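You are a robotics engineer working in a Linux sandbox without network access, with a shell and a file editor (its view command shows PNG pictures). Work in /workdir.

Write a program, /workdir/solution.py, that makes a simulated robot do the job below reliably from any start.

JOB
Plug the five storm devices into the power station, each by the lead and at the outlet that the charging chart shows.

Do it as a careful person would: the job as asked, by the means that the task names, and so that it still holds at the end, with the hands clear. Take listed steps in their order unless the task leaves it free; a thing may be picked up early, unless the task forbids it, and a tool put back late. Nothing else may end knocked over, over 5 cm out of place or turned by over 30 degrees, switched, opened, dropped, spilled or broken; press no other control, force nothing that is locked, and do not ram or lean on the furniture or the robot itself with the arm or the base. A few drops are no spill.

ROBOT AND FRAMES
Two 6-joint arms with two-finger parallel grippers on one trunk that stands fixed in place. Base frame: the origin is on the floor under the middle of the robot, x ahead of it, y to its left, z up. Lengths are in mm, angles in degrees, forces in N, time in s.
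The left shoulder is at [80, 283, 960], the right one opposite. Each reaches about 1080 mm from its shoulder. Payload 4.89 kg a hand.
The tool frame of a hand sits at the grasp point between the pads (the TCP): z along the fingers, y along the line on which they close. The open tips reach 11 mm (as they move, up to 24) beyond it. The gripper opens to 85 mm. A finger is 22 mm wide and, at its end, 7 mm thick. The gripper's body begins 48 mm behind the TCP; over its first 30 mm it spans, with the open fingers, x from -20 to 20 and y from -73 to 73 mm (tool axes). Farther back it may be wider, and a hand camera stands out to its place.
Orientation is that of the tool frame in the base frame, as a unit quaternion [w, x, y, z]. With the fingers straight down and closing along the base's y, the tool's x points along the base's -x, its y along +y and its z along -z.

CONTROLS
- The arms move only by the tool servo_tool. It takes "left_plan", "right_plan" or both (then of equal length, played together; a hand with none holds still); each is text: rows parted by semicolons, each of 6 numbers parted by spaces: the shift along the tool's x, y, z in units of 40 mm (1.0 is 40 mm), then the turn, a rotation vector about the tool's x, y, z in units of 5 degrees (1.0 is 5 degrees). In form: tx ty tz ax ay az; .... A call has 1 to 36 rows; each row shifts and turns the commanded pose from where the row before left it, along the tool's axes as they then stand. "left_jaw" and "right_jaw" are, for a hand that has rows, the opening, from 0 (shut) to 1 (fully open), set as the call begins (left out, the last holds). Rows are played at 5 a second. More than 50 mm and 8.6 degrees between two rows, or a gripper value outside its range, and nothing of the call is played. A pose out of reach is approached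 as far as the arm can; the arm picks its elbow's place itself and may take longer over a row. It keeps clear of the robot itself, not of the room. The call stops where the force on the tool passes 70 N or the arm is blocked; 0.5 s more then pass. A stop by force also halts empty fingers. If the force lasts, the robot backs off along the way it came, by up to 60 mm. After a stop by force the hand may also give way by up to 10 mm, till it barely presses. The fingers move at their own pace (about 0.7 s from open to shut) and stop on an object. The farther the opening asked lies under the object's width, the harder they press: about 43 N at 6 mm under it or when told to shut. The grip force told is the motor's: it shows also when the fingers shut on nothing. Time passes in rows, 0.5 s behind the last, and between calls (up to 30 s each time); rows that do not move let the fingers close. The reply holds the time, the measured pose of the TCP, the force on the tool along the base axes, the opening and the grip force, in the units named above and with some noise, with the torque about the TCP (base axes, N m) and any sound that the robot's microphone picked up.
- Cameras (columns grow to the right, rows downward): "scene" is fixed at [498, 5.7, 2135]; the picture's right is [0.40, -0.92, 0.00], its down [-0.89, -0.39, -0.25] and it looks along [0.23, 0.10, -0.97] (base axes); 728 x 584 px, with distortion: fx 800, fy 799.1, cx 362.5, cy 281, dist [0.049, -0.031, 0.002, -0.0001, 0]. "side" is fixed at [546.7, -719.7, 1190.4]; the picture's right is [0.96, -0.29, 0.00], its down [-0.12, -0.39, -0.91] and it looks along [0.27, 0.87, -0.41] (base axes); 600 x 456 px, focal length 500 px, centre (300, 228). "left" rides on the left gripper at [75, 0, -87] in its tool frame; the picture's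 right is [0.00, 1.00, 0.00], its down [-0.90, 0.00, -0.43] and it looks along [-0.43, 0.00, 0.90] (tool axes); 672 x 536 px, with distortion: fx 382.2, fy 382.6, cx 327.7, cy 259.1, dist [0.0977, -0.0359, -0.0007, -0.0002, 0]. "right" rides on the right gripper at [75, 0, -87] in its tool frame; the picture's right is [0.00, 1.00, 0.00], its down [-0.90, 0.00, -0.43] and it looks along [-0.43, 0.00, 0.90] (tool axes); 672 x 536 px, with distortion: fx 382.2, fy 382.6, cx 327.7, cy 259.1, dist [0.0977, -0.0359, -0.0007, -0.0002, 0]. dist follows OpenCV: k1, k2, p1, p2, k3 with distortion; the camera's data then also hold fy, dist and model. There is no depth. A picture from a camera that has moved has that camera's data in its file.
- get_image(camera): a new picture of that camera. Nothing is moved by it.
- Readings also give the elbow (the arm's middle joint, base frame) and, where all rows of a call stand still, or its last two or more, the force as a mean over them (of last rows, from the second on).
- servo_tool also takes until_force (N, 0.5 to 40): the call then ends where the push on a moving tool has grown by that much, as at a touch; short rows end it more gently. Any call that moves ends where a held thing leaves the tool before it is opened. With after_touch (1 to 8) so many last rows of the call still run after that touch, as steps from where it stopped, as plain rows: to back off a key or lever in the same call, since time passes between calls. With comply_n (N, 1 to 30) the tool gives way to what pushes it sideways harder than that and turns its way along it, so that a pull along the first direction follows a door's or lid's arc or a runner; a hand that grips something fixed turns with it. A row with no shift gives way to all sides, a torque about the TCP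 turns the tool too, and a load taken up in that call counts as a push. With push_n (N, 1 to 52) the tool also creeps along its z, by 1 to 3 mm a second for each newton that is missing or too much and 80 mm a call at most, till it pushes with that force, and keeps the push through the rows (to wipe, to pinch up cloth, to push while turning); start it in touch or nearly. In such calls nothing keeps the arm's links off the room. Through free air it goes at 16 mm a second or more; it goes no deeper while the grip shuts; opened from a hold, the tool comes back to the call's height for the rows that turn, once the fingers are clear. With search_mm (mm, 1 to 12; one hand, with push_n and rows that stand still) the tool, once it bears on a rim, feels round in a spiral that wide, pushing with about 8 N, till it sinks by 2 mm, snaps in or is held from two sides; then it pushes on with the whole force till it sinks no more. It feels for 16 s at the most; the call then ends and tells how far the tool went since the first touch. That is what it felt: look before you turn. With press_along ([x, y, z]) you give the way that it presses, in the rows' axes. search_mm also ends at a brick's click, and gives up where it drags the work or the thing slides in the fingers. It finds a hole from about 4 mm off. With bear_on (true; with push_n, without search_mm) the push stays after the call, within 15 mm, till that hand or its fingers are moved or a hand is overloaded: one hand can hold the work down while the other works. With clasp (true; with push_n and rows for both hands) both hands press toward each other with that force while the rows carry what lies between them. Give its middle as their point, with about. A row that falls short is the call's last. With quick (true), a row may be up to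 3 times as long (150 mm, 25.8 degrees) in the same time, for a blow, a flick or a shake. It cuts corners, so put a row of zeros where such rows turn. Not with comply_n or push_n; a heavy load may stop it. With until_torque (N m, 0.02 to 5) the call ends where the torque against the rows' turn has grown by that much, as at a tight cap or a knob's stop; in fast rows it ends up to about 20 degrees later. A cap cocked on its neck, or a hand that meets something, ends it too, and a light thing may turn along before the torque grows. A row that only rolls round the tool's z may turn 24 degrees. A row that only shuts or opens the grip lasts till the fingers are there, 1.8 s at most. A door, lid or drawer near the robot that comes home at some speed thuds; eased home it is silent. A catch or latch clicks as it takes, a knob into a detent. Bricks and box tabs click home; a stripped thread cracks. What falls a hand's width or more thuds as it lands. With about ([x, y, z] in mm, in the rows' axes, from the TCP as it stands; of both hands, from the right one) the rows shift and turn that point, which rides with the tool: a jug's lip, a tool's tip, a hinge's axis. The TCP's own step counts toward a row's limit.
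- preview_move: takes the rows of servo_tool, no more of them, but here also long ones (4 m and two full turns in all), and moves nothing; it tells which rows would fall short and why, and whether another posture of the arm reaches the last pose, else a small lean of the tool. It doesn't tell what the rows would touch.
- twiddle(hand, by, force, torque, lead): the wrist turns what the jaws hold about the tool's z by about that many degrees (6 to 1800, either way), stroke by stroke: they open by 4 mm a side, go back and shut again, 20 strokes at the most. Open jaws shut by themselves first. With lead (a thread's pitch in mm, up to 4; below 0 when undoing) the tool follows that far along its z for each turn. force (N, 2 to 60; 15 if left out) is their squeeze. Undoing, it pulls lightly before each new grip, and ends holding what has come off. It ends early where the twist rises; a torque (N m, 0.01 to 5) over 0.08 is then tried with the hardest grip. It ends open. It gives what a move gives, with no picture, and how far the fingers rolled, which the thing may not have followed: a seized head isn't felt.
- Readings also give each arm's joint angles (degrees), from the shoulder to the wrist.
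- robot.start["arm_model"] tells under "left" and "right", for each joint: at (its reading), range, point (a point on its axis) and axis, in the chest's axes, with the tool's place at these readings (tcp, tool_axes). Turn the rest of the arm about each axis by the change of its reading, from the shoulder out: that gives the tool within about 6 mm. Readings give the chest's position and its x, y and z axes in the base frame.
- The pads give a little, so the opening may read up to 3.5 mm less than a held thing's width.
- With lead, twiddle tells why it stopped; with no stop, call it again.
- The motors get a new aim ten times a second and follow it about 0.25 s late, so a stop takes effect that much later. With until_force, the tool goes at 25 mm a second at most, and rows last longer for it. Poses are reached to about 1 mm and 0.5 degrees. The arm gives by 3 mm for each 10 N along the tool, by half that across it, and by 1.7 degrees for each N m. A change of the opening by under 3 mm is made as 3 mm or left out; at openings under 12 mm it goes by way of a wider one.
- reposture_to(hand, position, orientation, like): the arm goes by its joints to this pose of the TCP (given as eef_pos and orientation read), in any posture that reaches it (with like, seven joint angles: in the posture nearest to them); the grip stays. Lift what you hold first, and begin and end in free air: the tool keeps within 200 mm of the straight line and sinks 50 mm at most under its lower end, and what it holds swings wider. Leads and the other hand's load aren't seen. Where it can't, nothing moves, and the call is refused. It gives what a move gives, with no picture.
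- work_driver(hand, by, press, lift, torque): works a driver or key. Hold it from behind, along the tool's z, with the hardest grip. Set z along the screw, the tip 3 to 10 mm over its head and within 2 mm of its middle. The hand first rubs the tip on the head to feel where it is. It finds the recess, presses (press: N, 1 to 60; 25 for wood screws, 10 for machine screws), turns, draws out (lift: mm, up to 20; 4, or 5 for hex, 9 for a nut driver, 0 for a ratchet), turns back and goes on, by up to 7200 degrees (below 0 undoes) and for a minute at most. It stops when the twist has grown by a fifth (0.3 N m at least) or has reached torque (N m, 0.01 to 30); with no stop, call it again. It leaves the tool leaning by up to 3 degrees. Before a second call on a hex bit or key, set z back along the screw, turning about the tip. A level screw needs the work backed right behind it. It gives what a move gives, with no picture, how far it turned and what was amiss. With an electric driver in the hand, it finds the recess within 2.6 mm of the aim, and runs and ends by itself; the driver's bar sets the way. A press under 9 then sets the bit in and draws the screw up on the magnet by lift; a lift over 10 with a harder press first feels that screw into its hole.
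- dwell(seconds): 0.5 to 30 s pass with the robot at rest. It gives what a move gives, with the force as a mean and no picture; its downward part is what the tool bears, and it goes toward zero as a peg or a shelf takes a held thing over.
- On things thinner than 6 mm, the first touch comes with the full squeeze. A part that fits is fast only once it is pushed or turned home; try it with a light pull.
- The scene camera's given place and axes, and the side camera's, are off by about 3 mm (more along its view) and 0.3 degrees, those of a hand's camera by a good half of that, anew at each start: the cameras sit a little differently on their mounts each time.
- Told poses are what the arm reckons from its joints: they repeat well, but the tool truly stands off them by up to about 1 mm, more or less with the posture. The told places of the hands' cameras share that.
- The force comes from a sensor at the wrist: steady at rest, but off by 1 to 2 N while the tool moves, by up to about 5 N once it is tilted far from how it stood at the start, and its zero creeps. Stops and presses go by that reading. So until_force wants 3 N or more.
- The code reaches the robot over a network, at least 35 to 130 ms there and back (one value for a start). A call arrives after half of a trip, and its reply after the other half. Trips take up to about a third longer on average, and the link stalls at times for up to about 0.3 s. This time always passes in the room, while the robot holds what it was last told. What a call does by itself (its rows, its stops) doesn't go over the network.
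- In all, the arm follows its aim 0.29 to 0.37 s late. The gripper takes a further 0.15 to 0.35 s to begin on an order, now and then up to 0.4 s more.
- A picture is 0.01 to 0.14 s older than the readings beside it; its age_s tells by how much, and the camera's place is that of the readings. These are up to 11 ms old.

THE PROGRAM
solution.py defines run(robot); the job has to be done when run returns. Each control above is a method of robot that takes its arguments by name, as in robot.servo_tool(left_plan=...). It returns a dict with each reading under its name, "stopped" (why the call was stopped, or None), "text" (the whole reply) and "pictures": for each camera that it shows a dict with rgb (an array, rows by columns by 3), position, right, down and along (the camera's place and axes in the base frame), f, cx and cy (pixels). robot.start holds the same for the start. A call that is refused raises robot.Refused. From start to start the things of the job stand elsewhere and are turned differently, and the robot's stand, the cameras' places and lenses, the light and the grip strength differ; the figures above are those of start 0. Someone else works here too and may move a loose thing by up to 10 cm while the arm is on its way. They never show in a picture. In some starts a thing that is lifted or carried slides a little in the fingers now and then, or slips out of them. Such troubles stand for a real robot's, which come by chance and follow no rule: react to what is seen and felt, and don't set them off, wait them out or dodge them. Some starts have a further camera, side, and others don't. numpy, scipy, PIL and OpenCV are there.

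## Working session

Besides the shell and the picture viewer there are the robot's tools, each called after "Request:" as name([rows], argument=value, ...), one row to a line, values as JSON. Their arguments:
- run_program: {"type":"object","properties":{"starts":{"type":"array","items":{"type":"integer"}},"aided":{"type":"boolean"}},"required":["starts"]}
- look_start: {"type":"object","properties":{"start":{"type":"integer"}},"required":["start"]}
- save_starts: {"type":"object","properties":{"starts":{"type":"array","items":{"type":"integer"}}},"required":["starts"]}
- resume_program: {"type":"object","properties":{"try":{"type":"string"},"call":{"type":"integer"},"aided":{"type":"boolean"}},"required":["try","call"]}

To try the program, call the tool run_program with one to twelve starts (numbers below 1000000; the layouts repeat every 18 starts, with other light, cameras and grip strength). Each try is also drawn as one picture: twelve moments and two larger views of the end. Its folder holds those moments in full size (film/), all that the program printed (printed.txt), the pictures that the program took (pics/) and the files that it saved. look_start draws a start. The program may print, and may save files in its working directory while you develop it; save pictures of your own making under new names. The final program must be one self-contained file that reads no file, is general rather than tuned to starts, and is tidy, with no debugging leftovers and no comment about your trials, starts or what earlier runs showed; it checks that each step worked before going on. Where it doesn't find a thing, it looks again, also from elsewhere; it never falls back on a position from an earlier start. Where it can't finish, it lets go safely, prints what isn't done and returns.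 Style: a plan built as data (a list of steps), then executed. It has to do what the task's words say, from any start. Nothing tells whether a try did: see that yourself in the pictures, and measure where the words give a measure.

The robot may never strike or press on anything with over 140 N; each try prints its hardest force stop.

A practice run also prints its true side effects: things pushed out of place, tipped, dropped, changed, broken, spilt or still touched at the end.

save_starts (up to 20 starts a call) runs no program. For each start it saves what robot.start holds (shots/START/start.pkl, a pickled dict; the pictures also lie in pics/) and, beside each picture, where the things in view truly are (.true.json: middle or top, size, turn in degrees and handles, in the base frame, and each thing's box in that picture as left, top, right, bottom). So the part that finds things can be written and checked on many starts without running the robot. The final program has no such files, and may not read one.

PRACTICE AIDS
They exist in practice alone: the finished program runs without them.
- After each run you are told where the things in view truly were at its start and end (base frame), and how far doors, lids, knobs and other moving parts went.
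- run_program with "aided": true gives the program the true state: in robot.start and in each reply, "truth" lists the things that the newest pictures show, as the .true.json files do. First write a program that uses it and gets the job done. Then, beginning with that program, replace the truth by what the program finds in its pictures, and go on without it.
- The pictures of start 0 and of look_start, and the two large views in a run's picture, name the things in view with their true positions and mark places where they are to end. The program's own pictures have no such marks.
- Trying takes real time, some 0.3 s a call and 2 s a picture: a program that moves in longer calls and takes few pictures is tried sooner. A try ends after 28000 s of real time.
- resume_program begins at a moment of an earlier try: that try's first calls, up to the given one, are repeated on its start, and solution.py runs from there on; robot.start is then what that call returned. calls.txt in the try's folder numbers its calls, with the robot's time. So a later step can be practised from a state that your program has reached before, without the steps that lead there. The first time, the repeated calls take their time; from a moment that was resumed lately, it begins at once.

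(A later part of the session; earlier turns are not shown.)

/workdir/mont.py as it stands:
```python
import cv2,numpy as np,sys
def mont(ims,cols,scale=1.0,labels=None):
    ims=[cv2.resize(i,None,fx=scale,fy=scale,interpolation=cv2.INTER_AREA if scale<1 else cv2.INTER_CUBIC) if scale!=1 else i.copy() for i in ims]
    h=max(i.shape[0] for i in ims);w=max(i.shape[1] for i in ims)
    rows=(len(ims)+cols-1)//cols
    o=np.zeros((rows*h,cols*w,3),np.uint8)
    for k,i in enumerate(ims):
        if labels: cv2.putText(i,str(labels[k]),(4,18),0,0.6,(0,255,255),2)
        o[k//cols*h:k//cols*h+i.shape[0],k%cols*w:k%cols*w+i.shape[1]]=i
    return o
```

View /workdir/runs/039_start83/film.png

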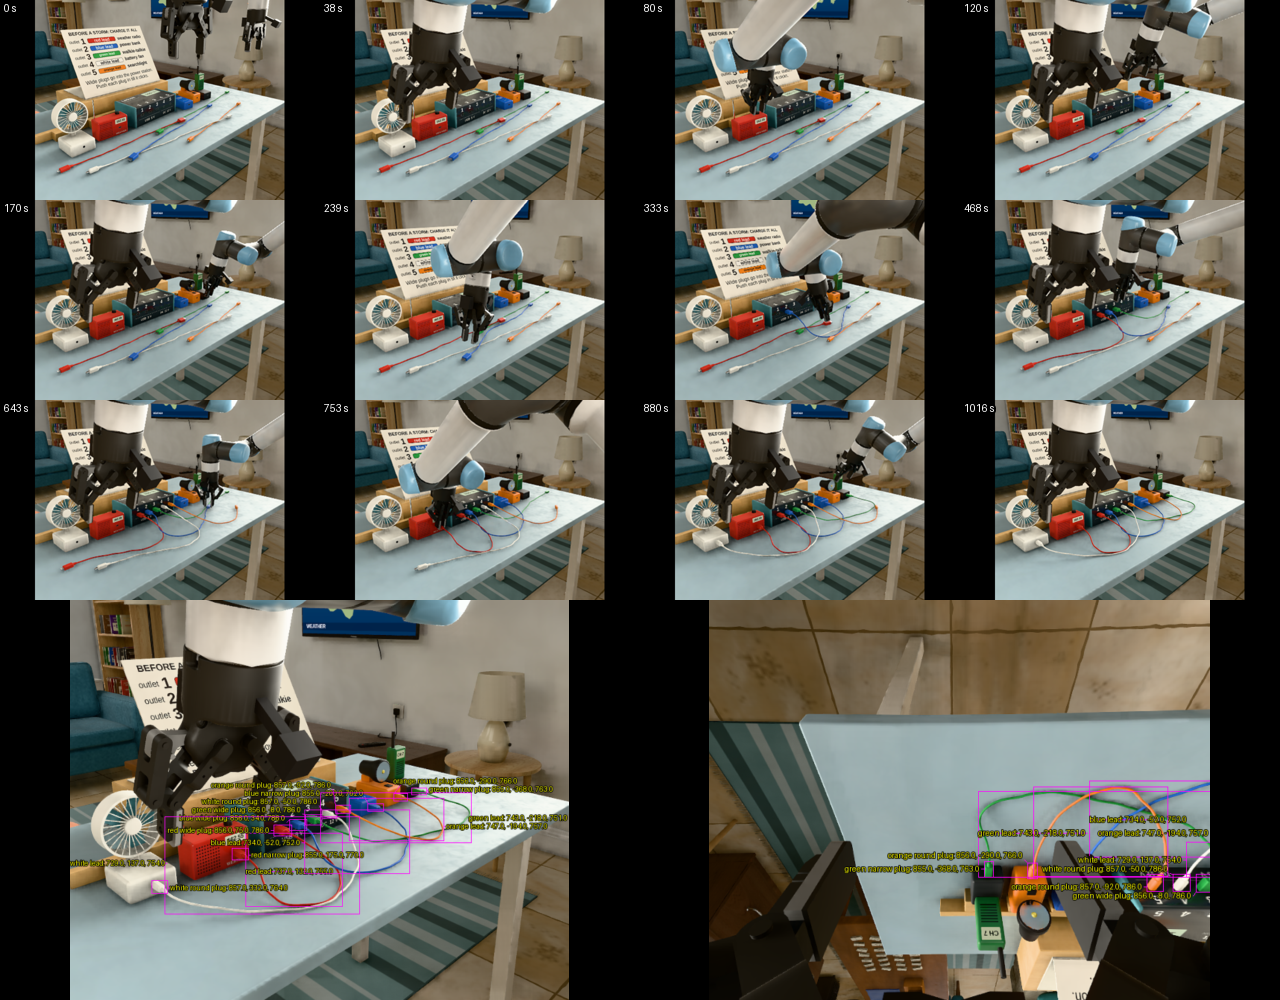

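Request:
run_program(starts=[84,85,86,87,88,89,1001,2346,31415,77777,250001,999983])

```text
start 84: the program ran to its end; ended at 1412 s after 760 calls; force stops 0; side effects: none; picture: runs/040_start84/film.png
truly, at the start (base frame, mm): red lead middle [773.0, 125.0, 742.0]; red wide plug middle [772.0, -116.0, 745.0], turned 180.0 degrees; red narrow plug middle [775.0, 365.0, 745.0], turned 0.0 degrees; blue lead middle [802.0, -64.0, 743.0]; blue wide plug middle [819.0, 206.0, 745.0], turned -4.0 degrees; blue narrow plug middle [781.0, -333.0, 745.0], turned 175.0 degrees; green lead middle [802.0, -110.0, 742.0]; green wide plug middle [764.0, 189.0, 748.0], turned 10.0 degrees; green narrow plug middle [834.0, -408.0, 745.0], turned -173.0 degrees; white lead middle [678.0, 56.0, 742.0]; white round plug middle [650.0, -244.0, 746.0], turned 176.0 degrees; white round plug middle [708.0, 356.0, 746.0], turned -6.0 degrees; orange lead middle [637.0, -174.0, 742.0]; orange round plug middle [626.0, 48.0, 746.0], turned 3.0 degrees; orange round plug middle [653.0, -395.0, 746.0], turned -175.0 degrees; battery fan middle [891.0, 335.0, 821.0], turned -84.0 degrees
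truly, at the end (base frame, mm): red lead middle [742.0, 102.0, 757.0]; red wide plug middle [856.0, 71.0, 786.0], turned -89.0 degrees; red narrow plug middle [855.0, 174.0, 770.0], turned -91.0 degrees; blue lead middle [721.0, -75.0, 750.0]; blue wide plug middle [856.0, 29.0, 786.0], turned -90.0 degrees; blue narrow plug middle [781.0, -238.0, 747.0], turned -92.0 degrees; green lead middle [764.0, -156.0, 752.0]; green wide plug middle [856.0, -12.0, 786.0], turned -91.0 degrees; green narrow plug middle [855.0, -389.0, 763.0], turned -91.0 degrees; white lead middle [731.0, 135.0, 752.0]; white round plug middle [857.0, -55.0, 786.0], turned -90.0 degrees; white round plug middle [857.0, 333.0, 764.0], turned -90.0 degrees; orange lead middle [748.0, -196.0, 756.0]; orange round plug middle [857.0, -97.0, 786.0], turned -90.0 degrees; orange round plug middle [857.0, -294.0, 766.0], turned -90.0 degrees
Not done: plug the blue lead into the power bank.

start 85: the program ran to its end; ended at 924 s after 530 calls; force stops 0; side effects: none; picture: runs/040_start85/film.png
truly, at the start (base frame, mm): red lead middle [772.0, 187.0, 743.0]; red wide plug middle [785.0, -37.0, 745.0], turned 159.0 degrees; red narrow plug middle [766.0, 408.0, 745.0], turned -23.0 degrees; blue lead middle [824.0, -91.0, 742.0]; blue wide plug middle [815.0, 180.0, 745.0], turned 2.0 degrees; blue narrow plug middle [834.0, -361.0, 745.0], turned -178.0 degrees; green lead middle [683.0, 9.0, 742.0]; green wide plug middle [625.0, 305.0, 745.0], turned 11.0 degrees; green narrow plug middle [742.0, -285.0, 745.0], turned -169.0 degrees; white lead middle [779.0, 173.0, 742.0]; white round plug middle [726.0, -124.0, 746.0], turned 170.0 degrees; white round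 plug middle [830.0, 471.0, 746.0], turned -10.0 degrees; orange lead middle [654.0, -154.0, 742.0]; orange round plug middle [626.0, 66.0, 746.0], turned 8.0 degrees; orange round plug middle [684.0, -373.0, 746.0], turned -172.0 degrees; walkie-talkie middle [904.0, -378.0, 823.0], turned -104.0 degrees
truly, at the end (base frame, mm): red lead middle [731.0, 123.0, 757.0]; red wide plug middle [856.0, 71.0, 786.0], turned -90.0 degrees; red narrow plug middle [855.0, 169.0, 770.0], turned -90.0 degrees; blue lead middle [731.0, -98.0, 751.0]; blue wide plug middle [856.0, 29.0, 786.0], turned -90.0 degrees; blue narrow plug middle [855.0, -181.0, 762.0], turned -89.0 degrees; green lead middle [731.0, -188.0, 752.0]; green wide plug middle [856.0, -13.0, 786.0], turned -90.0 degrees; green narrow plug middle [855.0, -386.0, 763.0], turned -90.0 degrees; white lead middle [735.0, 153.0, 753.0]; white round plug middle [857.0, -55.0, 786.0], turned -90.0 degrees; white round plug middle [857.0, 342.0, 764.0], turned -90.0 degrees; orange lead middle [747.0, -194.0, 758.0]; orange round plug middle [857.0, -97.0, 786.0], turned -90.0 degrees; orange round plug middle [857.0, -290.0, 766.0], turned -90.0 degrees

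start 86: the program ran to its end; ended at 1343 s after 741 calls; force stops 0; side effects: none; picture: runs/040_start86/film.png
truly, at the start (base frame, mm): red lead middle [740.0, 91.0, 743.0]; red wide plug middle [801.0, -143.0, 746.0], turned -161.0 degrees; red narrow plug middle [692.0, 327.0, 745.0], turned 11.0 degrees; blue lead middle [823.0, -29.0, 742.0]; blue wide plug middle [819.0, 243.0, 745.0], turned 1.0 degrees; blue narrow plug middle [828.0, -299.0, 745.0], turned -179.0 degrees; green lead middle [771.0, -173.0, 742.0]; green wide plug middle [762.0, 122.0, 745.0], turned 12.0 degrees; green narrow plug middle [776.0, -470.0, 745.0], turned -178.0 degrees; white lead middle [692.0, 96.0, 742.0]; white round plug middle [724.0, -203.0, 746.0], turned -175.0 degrees; white round plug middle [672.0, 396.0, 746.0], turned 5.0 degrees; orange lead middle [739.0, -90.0, 743.0]; orange round plug middle [699.0, 127.0, 746.0], turned 13.0 degrees; orange round plug middle [790.0, -304.0, 746.0], turned -171.0 degrees
truly, at the end (base frame, mm): red lead middle [747.0, 73.0, 755.0]; red wide plug middle [856.0, 63.0, 786.0], turned -88.0 degrees; red narrow plug middle [855.0, 164.0, 770.0], turned -90.0 degrees; blue lead middle [788.0, -102.0, 748.0]; blue wide plug middle [856.0, 22.0, 786.0], turned -91.0 degrees; blue narrow plug middle [770.0, -280.0, 747.0], turned -75.0 degrees; green lead middle [733.0, -174.0, 750.0]; green wide plug middle [856.0, -20.0, 786.0], turned -92.0 degrees; green narrow plug middle [855.0, -364.0, 763.0], turned -90.0 degrees; white lead middle [749.0, 126.0, 753.0]; white round plug middle [857.0, -62.0, 786.0], turned -89.0 degrees; white round plug middle [857.0, 352.0, 764.0], turned -91.0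 degrees; orange lead middle [761.0, -136.0, 758.0]; orange round plug middle [857.0, -104.0, 786.0], turned -91.0 degrees; orange round plug middle [854.0, -265.0, 766.0], turned -103.0 degrees
Not done: plug the blue lead into the power bank.

start 87: the program ran to its end; ended at 931 s after 539 calls; force stops 0; side effects: none; picture: runs/040_start87/film.png
truly, at the start (base frame, mm): red lead middle [843.0, 299.0, 742.0]; red wide plug middle [832.0, 58.0, 745.0], turned 178.0 degrees; red narrow plug middle [853.0, 539.0, 745.0], turned -2.0 degrees; blue lead middle [870.0, 59.0, 742.0]; blue wide plug middle [872.0, 330.0, 745.0], turned 0.0 degrees; blue narrow plug middle [870.0, -211.0, 745.0], turned 180.0 degrees; green lead middle [803.0, 88.0, 742.0]; green wide plug middle [797.0, 389.0, 745.0], turned 1.0 degrees; green narrow plug middle [812.0, -212.0, 745.0], turned -179.0 degrees; white lead middle [705.0, 146.0, 743.0]; white round plug middle [678.0, -153.0, 746.0], turned 173.0 degrees; white round plug middle [749.0, 442.0, 746.0], turned -7.0 degrees; orange lead middle [741.0, 90.0, 742.0]; orange round plug middle [705.0, 308.0, 746.0], turned 4.0 degrees; orange round plug middle [774.0, -129.0, 746.0], turned -171.0 degrees; weather radio middle [928.0, 327.0, 810.0], turned -85.0 degrees
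truly, at the end (base frame, mm): red lead middle [789.0, 268.0, 756.0]; red wide plug middle [906.0, 206.0, 786.0], turned -89.0 degrees; red narrow plug middle [906.0, 297.0, 770.0], turned -91.0 degrees; blue lead middle [779.0, 41.0, 752.0]; blue wide plug middle [906.0, 165.0, 786.0], turned -90.0 degrees; blue narrow plug middle [905.0, -49.0, 762.0], turned -89.0 degrees; green lead middle [777.0, -29.0, 752.0]; green wide plug middle [906.0, 123.0, 786.0], turned -90.0 degrees; green narrow plug middle [905.0, -225.0, 763.0], turned -90.0 degrees; white lead middle [782.0, 277.0, 754.0]; white round plug middle [907.0, 81.0, 786.0], turned -90.0 degrees; white round plug middle [907.0, 476.0, 764.0], turned -90.0 degrees; orange lead middle [795.0, -54.0, 758.0]; orange round plug middle [907.0, 39.0, 786.0], turned -90.0 degrees; orange round plug middle [907.0, -140.0, 766.0], turned -90.0 degrees

start 88: the program ran to its end; ended at 981 s after 570 calls; force stops 0; side effects: none; picture: runs/040_start88/film.png
truly, at the start (base frame, mm): red lead middle [792.0, 87.0, 742.0]; red wide plug middle [792.0, -154.0, 745.0], turned 180.0 degrees; red narrow plug middle [793.0, 328.0, 745.0], turned 0.0 degrees; blue lead middle [815.0, -48.0, 742.0]; blue wide plug middle [820.0, 223.0, 745.0], turned -1.0 degrees; blue narrow plug middle [811.0, -318.0, 745.0], turned 179.0 degrees; green lead middle [694.0, -41.0, 743.0]; green wide plug middle [659.0, 257.0, 746.0], turned 9.0 degrees; green narrow plug middle [730.0, -339.0, 745.0], turned -173.0 degrees; white lead middle [670.0, 21.0, 742.0]; white round plug middle [671.0, -281.0, 746.0], turned 180.0 degrees; white round plug middle [672.0, 321.0, 746.0], turned 5.0 degrees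; orange lead middle [697.0, -208.0, 742.0]; orange round plug middle [698.0, 13.0, 746.0], turned 4.0 degrees; orange round plug middle [707.0, -428.0, 746.0], turned -178.0 degrees; weather radio middle [895.0, 195.0, 810.0], turned -90.0 degrees
truly, at the end (base frame, mm): red lead middle [738.0, 112.0, 754.0]; red wide plug middle [856.0, 64.0, 786.0], turned -90.0 degrees; red narrow plug middle [855.0, 170.0, 770.0], turned -91.0 degrees; blue lead middle [726.0, -79.0, 751.0]; blue wide plug middle [856.0, 22.0, 786.0], turned -91.0 degrees; blue narrow plug middle [855.0, -189.0, 762.0], turned -90.0 degrees; green lead middle [735.0, -192.0, 752.0]; green wide plug middle [856.0, -20.0, 786.0], turned -91.0 degrees; green narrow plug middle [854.0, -386.0, 763.0], turned -91.0 degrees; white lead middle [762.0, 100.0, 759.0]; white round plug middle [857.0, -62.0, 786.0], turned -89.0 degrees; white round plug middle [857.0, 338.0, 764.0], turned -90.0 degrees; orange lead middle [752.0, -178.0, 758.0]; orange round plug middle [856.0, -103.0, 786.0], turned -92.0 degrees; orange round plug middle [857.0, -296.0, 766.0], turned -90.0 degrees

start 89: the program ran to its end; ended at 929 s after 551 calls; force stops 0; side effects: none; picture: runs/040_start89/film.png
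truly, at the start (base frame, mm): red lead middle [788.0, 144.0, 742.0]; red wide plug middle [785.0, -98.0, 745.0], turned 179.0 degrees; red narrow plug middle [792.0, 384.0, 745.0], turned -1.0 degrees; blue lead middle [813.0, -107.0, 742.0]; blue wide plug middle [815.0, 165.0, 745.0], turned 0.0 degrees; blue narrow plug middle [811.0, -377.0, 745.0], turned 180.0 degrees; green lead middle [721.0, -146.0, 742.0]; green wide plug middle [684.0, 153.0, 745.0], turned 7.0 degrees; green narrow plug middle [759.0, -444.0, 745.0], turned -173.0 degrees; white lead middle [739.0, 147.0, 742.0]; white round plug middle [729.0, -155.0, 746.0], turned -178.0 degrees; white round plug middle [756.0, 448.0, 746.0], turned -3.0 degrees; orange lead middle [665.0, -209.0, 742.0]; orange round plug middle [670.0, 13.0, 746.0], turned -1.0 degrees; orange round plug middle [661.0, -431.0, 746.0], turned 179.0 degrees
truly, at the end (base frame, mm): red lead middle [732.0, 114.0, 757.0]; red wide plug middle [856.0, 68.0, 786.0], turned -90.0 degrees; red narrow plug middle [855.0, 159.0, 770.0], turned -91.0 degrees; blue lead middle [728.0, -110.0, 753.0]; blue wide plug middle [856.0, 26.0, 786.0], turned -90.0 degrees; blue narrow plug middle [855.0, -198.0, 762.0], turned -89.0 degrees; green lead middle [733.0, -163.0, 752.0]; green wide plug middle [856.0, -16.0, 786.0], turned -91.0 degrees; green narrow plug middle [855.0, -367.0, 763.0], turned -91.0 degrees; white lead middle [734.0, 149.0, 753.0]; white round plug middle [857.0, -58.0, 786.0], turned -90.0 degrees; white round plug middle [857.0, 335.0, 764.0], turned -90.0 degrees; orange lead middle [745.0, -188.0, 759.0]; orange round plug middle [857.0, -100.0, 786.0], turned -90.0 degrees; orange round plug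 middle [857.0, -284.0, 766.0], turned -90.0 degrees

start 1001: the program ran to its end; ended at 1033 s after 560 calls; force stops 0; side effects: none; picture: runs/040_start1001/film.png
truly, at the start (base frame, mm): red lead middle [781.0, 174.0, 743.0]; red wide plug middle [774.0, -67.0, 747.0], turned 177.0 degrees; red narrow plug middle [783.0, 415.0, 745.0], turned 0.0 degrees; blue lead middle [748.0, -26.0, 742.0]; blue wide plug middle [696.0, 240.0, 746.0], turned 14.0 degrees; blue narrow plug middle [798.0, -292.0, 745.0], turned -169.0 degrees; green lead middle [809.0, -235.0, 742.0]; green wide plug middle [764.0, 63.0, 745.0], turned 9.0 degrees; green narrow plug middle [856.0, -531.0, 745.0], turned -171.0 degrees; white lead middle [693.0, 62.0, 743.0]; white round plug middle [665.0, -238.0, 746.0], turned 176.0 degrees; white round plug middle [720.0, 363.0, 746.0], turned -5.0 degrees; orange lead middle [681.0, -189.0, 742.0]; orange round plug middle [647.0, 30.0, 746.0], turned 9.0 degrees; orange round plug middle [717.0, -408.0, 746.0], turned -171.0 degrees; weather radio middle [879.0, 200.0, 810.0], turned -93.0 degrees
truly, at the end (base frame, mm): red lead middle [743.0, 116.0, 758.0]; red wide plug middle [856.0, 75.0, 786.0], turned -88.0 degrees; red narrow plug middle [855.0, 176.0, 770.0], turned 90.0 degrees; blue lead middle [726.0, -71.0, 752.0]; blue wide plug middle [856.0, 33.0, 786.0], turned -91.0 degrees; blue narrow plug middle [855.0, -200.0, 762.0], turned -90.0 degrees; green lead middle [743.0, -219.0, 751.0]; green wide plug middle [856.0, -8.0, 786.0], turned -90.0 degrees; green narrow plug middle [855.0, -368.0, 763.0], turned -90.0 degrees; white lead middle [730.0, 136.0, 753.0]; white round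 plug middle [856.0, -51.0, 786.0], turned -90.0 degrees; white round plug middle [857.0, 332.0, 764.0], turned -90.0 degrees; orange lead middle [747.0, -193.0, 758.0]; orange round plug middle [857.0, -93.0, 786.0], turned -90.0 degrees; orange round plug middle [857.0, -290.0, 766.0], turned -90.0 degrees

start 2346: the program ran to its end; ended at 1010 s after 551 calls; force stops 0; side effects: none; picture: runs/040_start2346/film.png
truly, at the start (base frame, mm): red lead middle [783.0, 202.0, 743.0]; red wide plug middle [809.0, -36.0, 748.0], turned -169.0 degrees; red narrow plug middle [792.0, 440.0, 745.0], turned -1.0 degrees; blue lead middle [816.0, -56.0, 742.0]; blue wide plug middle [823.0, 215.0, 745.0], turned -1.0 degrees; blue narrow plug middle [810.0, -326.0, 745.0], turned 179.0 degrees; green lead middle [780.0, 45.0, 742.0]; green wide plug middle [807.0, 344.0, 745.0], turned -2.0 degrees; green narrow plug middle [763.0, -253.0, 745.0], turned 175.0 degrees; white lead middle [701.0, 126.0, 742.0]; white round plug middle [734.0, -174.0, 746.0], turned -174.0 degrees; white round plug middle [670.0, 426.0, 746.0], turned 6.0 degrees; orange lead middle [621.0, -61.0, 742.0]; orange round plug middle [637.0, 161.0, 746.0], turned -4.0 degrees; orange round plug middle [607.0, -282.0, 746.0], turned 176.0 degrees; walkie-talkie middle [899.0, -272.0, 823.0], turned -95.0 degrees
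truly, at the end (base frame, mm): red lead middle [742.0, 201.0, 756.0]; red wide plug middle [856.0, 169.0, 786.0], turned -89.0 degrees; red narrow plug middle [855.0, 270.0, 770.0], turned -90.0 degrees; blue lead middle [727.0, -6.0, 752.0]; blue wide plug middle [856.0, 128.0, 786.0], turned -90.0 degrees; blue narrow plug middle [855.0, -106.0, 762.0], turned -90.0 degrees; green lead middle [752.0, -47.0, 752.0]; green wide plug middle [856.0, 86.0, 786.0], turned -91.0 degrees; green narrow plug middle [854.0, -271.0, 763.0], turned -90.0 degrees; white lead middle [737.0, 237.0, 753.0]; white round plug middle [857.0, 44.0, 786.0], turned -90.0 degrees; white round plug middle [856.0, 449.0, 764.0], turned -91.0 degrees; orange lead middle [746.0, -91.0, 758.0]; orange round plug middle [857.0, 2.0, 786.0], turned -90.0 degrees; orange round plug middle [857.0, -190.0, 766.0], turned -89.0 degrees

start 31415: the program ran to its end; ended at 952 s after 545 calls; force stops 0; side effects: none; picture: runs/040_start31415/film.png
truly, at the start (base frame, mm): red lead middle [789.0, 124.0, 742.0]; red wide plug middle [779.0, -118.0, 745.0], turned 178.0 degrees; red narrow plug middle [799.0, 364.0, 745.0], turned -2.0 degrees; blue lead middle [822.0, -136.0, 742.0]; blue wide plug middle [828.0, 135.0, 745.0], turned -1.0 degrees; blue narrow plug middle [816.0, -406.0, 745.0], turned 179.0 degrees; green lead middle [731.0, -126.0, 742.0]; green wide plug middle [706.0, 171.0, 745.0], turned 7.0 degrees; green narrow plug middle [769.0, -422.0, 745.0], turned -174.0 degrees; white lead middle [748.0, -48.0, 743.0]; white round plug middle [724.0, -348.0, 746.0], turned 175.0 degrees; white round plug middle [770.0, 253.0, 746.0], turned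 -4.0 degrees; orange lead middle [662.0, -228.0, 742.0]; orange round plug middle [638.0, -7.0, 746.0], turned 6.0 degrees; orange round plug middle [687.0, -448.0, 746.0], turned -174.0 degrees; weather radio middle [888.0, 195.0, 810.0], turned -91.0 degrees
truly, at the end (base frame, mm): red lead middle [744.0, 141.0, 756.0]; red wide plug middle [856.0, 55.0, 786.0], turned -90.0 degrees; red narrow plug middle [855.0, 170.0, 770.0], turned -91.0 degrees; blue lead middle [731.0, -114.0, 751.0]; blue wide plug middle [856.0, 13.0, 786.0], turned -90.0 degrees; blue narrow plug middle [855.0, -205.0, 762.0], turned -90.0 degrees; green lead middle [724.0, -204.0, 753.0]; green wide plug middle [856.0, -29.0, 786.0], turned -90.0 degrees; green narrow plug middle [855.0, -389.0, 763.0], turned -90.0 degrees; white lead middle [739.0, 139.0, 753.0]; white round plug middle [857.0, -71.0, 786.0], turned -90.0 degrees; white round plug middle [857.0, 347.0, 764.0], turned -90.0 degrees; orange lead middle [745.0, -201.0, 758.0]; orange round plug middle [857.0, -113.0, 786.0], turned -90.0 degrees; orange round plug middle [856.0, -292.0, 766.0], turned -90.0 degrees

start 77777: the program ran to its end; ended at 959 s after 541 calls; force stops 0; side effects: none; picture: runs/040_start77777/film.png
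truly, at the start (base frame, mm): red lead middle [788.0, 144.0, 742.0]; red wide plug middle [785.0, -98.0, 745.0], turned 179.0 degrees; red narrow plug middle [792.0, 384.0, 745.0], turned -1.0 degrees; blue lead middle [813.0, -107.0, 742.0]; blue wide plug middle [815.0, 165.0, 745.0], turned 0.0 degrees; blue narrow plug middle [811.0, -377.0, 745.0], turned 180.0 degrees; green lead middle [721.0, -146.0, 742.0]; green wide plug middle [684.0, 153.0, 745.0], turned 7.0 degrees; green narrow plug middle [759.0, -444.0, 745.0], turned -173.0 degrees; white lead middle [739.0, 147.0, 742.0]; white round plug middle [729.0, -155.0, 746.0], turned -178.0 degrees; white round plug middle [756.0, 448.0, 746.0], turned -3.0 degrees; orange lead middle [665.0, -209.0, 742.0]; orange round plug middle [670.0, 13.0, 746.0], turned -1.0 degrees; orange round plug middle [661.0, -431.0, 746.0], turned 179.0 degrees; walkie-talkie middle [887.0, -368.0, 823.0], turned -101.0 degrees
truly, at the end (base frame, mm): red lead middle [733.0, 110.0, 757.0]; red wide plug middle [856.0, 69.0, 786.0], turned -90.0 degrees; red narrow plug middle [855.0, 157.0, 770.0], turned -90.0 degrees; blue lead middle [731.0, -114.0, 753.0]; blue wide plug middle [856.0, 26.0, 785.0], turned -90.0 degrees; blue narrow plug middle [855.0, -197.0, 762.0], turned -90.0 degrees; green lead middle [731.0, -164.0, 752.0]; green wide plug middle [856.0, -15.0, 786.0], turned -91.0 degrees; green narrow plug middle [855.0, -366.0, 763.0], turned -93.0 degrees; white lead middle [734.0, 149.0, 752.0]; white round plug middle [857.0, -57.0, 786.0], turned -90.0 degrees; white round plug middle [857.0, 335.0, 764.0], turned -90.0 degrees; orange lead middle [745.0, -187.0, 759.0]; orange round plug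 middle [857.0, -99.0, 786.0], turned -90.0 degrees; orange round plug middle [857.0, -283.0, 766.0], turned -90.0 degrees

start 250001: the program ran to its end; ended at 894 s after 522 calls; force stops 0; side effects: none; picture: runs/040_start250001/film.png
truly, at the start (base frame, mm): red lead middle [788.0, 144.0, 742.0]; red wide plug middle [785.0, -98.0, 745.0], turned 179.0 degrees; red narrow plug middle [792.0, 384.0, 745.0], turned -1.0 degrees; blue lead middle [813.0, -107.0, 742.0]; blue wide plug middle [815.0, 165.0, 745.0], turned 0.0 degrees; blue narrow plug middle [811.0, -377.0, 745.0], turned 180.0 degrees; green lead middle [721.0, -146.0, 742.0]; green wide plug middle [684.0, 153.0, 745.0], turned 7.0 degrees; green narrow plug middle [759.0, -444.0, 745.0], turned -173.0 degrees; white lead middle [739.0, 147.0, 742.0]; white round plug middle [729.0, -155.0, 746.0], turned -178.0 degrees; white round plug middle [756.0, 448.0, 746.0], turned -3.0 degrees; orange lead middle [665.0, -209.0, 742.0]; orange round plug middle [670.0, 13.0, 746.0], turned -1.0 degrees; orange round plug middle [661.0, -431.0, 746.0], turned 179.0 degrees; searchlight middle [895.0, -281.0, 794.0], turned -85.0 degrees
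truly, at the end (base frame, mm): red lead middle [732.0, 115.0, 757.0]; red wide plug middle [856.0, 68.0, 786.0], turned -90.0 degrees; red narrow plug middle [855.0, 160.0, 770.0], turned -90.0 degrees; blue lead middle [731.0, -106.0, 752.0]; blue wide plug middle [856.0, 26.0, 785.0], turned -90.0 degrees; blue narrow plug middle [855.0, -197.0, 762.0], turned -89.0 degrees; green lead middle [729.0, -170.0, 752.0]; green wide plug middle [856.0, -15.0, 786.0], turned -91.0 degrees; green narrow plug middle [855.0, -369.0, 763.0], turned -90.0 degrees; white lead middle [735.0, 150.0, 753.0]; white round plug middle [857.0, -58.0, 786.0], turned -90.0 degrees; white round plug middle [857.0, 335.0, 764.0], turned -90.0 degrees; orange lead middle [745.0, -187.0, 759.0]; orange round plug middle [857.0, -100.0, 786.0], turned -90.0 degrees; orange round plug middle [856.0, -283.0, 766.0], turned -90.0 degrees

start 999983: the program ran to its end; ended at 985 s after 553 calls; force stops 0; side effects: none; picture: runs/040_start999983/film.png
truly, at the start (base frame, mm): red lead middle [781.0, 174.0, 743.0]; red wide plug middle [774.0, -67.0, 747.0], turned 177.0 degrees; red narrow plug middle [783.0, 415.0, 745.0], turned 0.0 degrees; blue lead middle [748.0, -26.0, 742.0]; blue wide plug middle [696.0, 240.0, 746.0], turned 14.0 degrees; blue narrow plug middle [798.0, -292.0, 745.0], turned -169.0 degrees; green lead middle [809.0, -235.0, 742.0]; green wide plug middle [764.0, 63.0, 745.0], turned 9.0 degrees; green narrow plug middle [856.0, -531.0, 745.0], turned -171.0 degrees; white lead middle [693.0, 62.0, 743.0]; white round plug middle [665.0, -238.0, 746.0], turned 176.0 degrees; white round plug middle [720.0, 363.0, 746.0], turned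 -5.0 degrees; orange lead middle [681.0, -189.0, 742.0]; orange round plug middle [647.0, 30.0, 746.0], turned 9.0 degrees; orange round plug middle [717.0, -408.0, 746.0], turned -171.0 degrees; power bank middle [895.0, -202.0, 758.0], turned -95.0 degrees
truly, at the end (base frame, mm): red lead middle [737.0, 131.0, 755.0]; red wide plug middle [856.0, 75.0, 786.0], turned -89.0 degrees; red narrow plug middle [855.0, 176.0, 770.0], turned -91.0 degrees; blue lead middle [733.0, -54.0, 752.0]; blue wide plug middle [856.0, 34.0, 786.0], turned -91.0 degrees; blue narrow plug middle [855.0, -200.0, 762.0], turned -91.0 degrees; green lead middle [743.0, -219.0, 751.0]; green wide plug middle [856.0, -8.0, 786.0], turned -90.0 degrees; green narrow plug middle [855.0, -368.0, 763.0], turned -90.0 degrees; white lead middle [729.0, 138.0, 754.0]; white round plug middle [857.0, -50.0, 786.0], turned -90.0 degrees; white round plug middle [857.0, 333.0, 764.0], turned -90.0 degrees; orange lead middle [747.0, -194.0, 757.0]; orange round plug middle [857.0, -92.0, 786.0], turned -90.0 degrees; orange round plug middle [857.0, -290.0, 766.0], turned -90.0 degrees
```

```bash
cd /workdir; ls runs/040_start84/pics | grep png | wc -l; ls runs/040_start84/pics | grep png | sed -n '45,52p'; grep -n get_image runs/040_start84/calls.txt | awk -F'[: ]' '{printf "%s:%s(%s) ", NR,$2,$3}' | cut -d' ' -f45-120; cat > shp.py <<'E'
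import sys,glob,cv2,numpy as np
from mont import mont
run,cols,scale=sys.argv[1],int(sys.argv[2]),float(sys.argv[3]); F=sorted(f for f in glob.glob(f'runs/{run}/pics/*.png') if not f.split('/')[-1].startswith('000'))
ids=range(int(sys.argv[4]),int(sys.argv[5])+1)
cv2.imwrite('v/a.png',mont([np.ascontiguousarray(cv2.imread(F[i-1])[::-1,::-1]) for i in ids],cols,scale,[F[i-1].split('/')[-1][:-4] for i in ids]))
E
python shp.py 040_start84 4 0.5 50 65
```

```text
108
266_right.png
268_right.png
279_right.png
299_right.png
301_right.png
303_right.png
324_right.png
339_right.png
45:259(483.6) 46:261(488.6) 47:280(528.4) 48:294(559.4) 49:312(584.0) 50:314(586.2) 51:317(592.2) 52:319(594.2) 53:336(627.4) 54:353(660.0) 55:370(692.8) 56:389(728.3) 57:407(762.2) 58:426(797.9) 59:444(833.3) 60:446(838.3) 61:458(861.3) 62:474(883.6) 63:477(890.7) 64:480(896.7) 65:491(917.8) 66:509(942.5) 67:512(949.8) 68:515(955.7) 69:526(977.2) 70:542(999.3) 71:545(1006.2) 72:548(1012.2) 73:561(1036.8) 74:579(1061.9) 75:582(1069.7) 76:584(1071.7) 77:587(1080.0) 78:589(1082.0) 79:591(1084.0) 80:593(1086.1) 81:596(1092.1) 82:599(1099.0) 83:601(1101.7) 84:603(1104.5) 85:606(1111.2) 86:608(1113.9) 87:611(1120.9) 88:613(1123.4) 89:615(1126.0) 90:617(1128.5) 91:620(1137.5) 92:622(1140.0) 93:624(1142.6) 94:626(1145.6) 95:643(1178.2) 96:662(1214.3) 97:678(1246.6) 98:696(1281.5) 99:712(1313.6) 100:730(1348.3) 101:750(1387.1) 102:753(1394.4) 103:756(1401.4) 104:759(1408.3) 
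```

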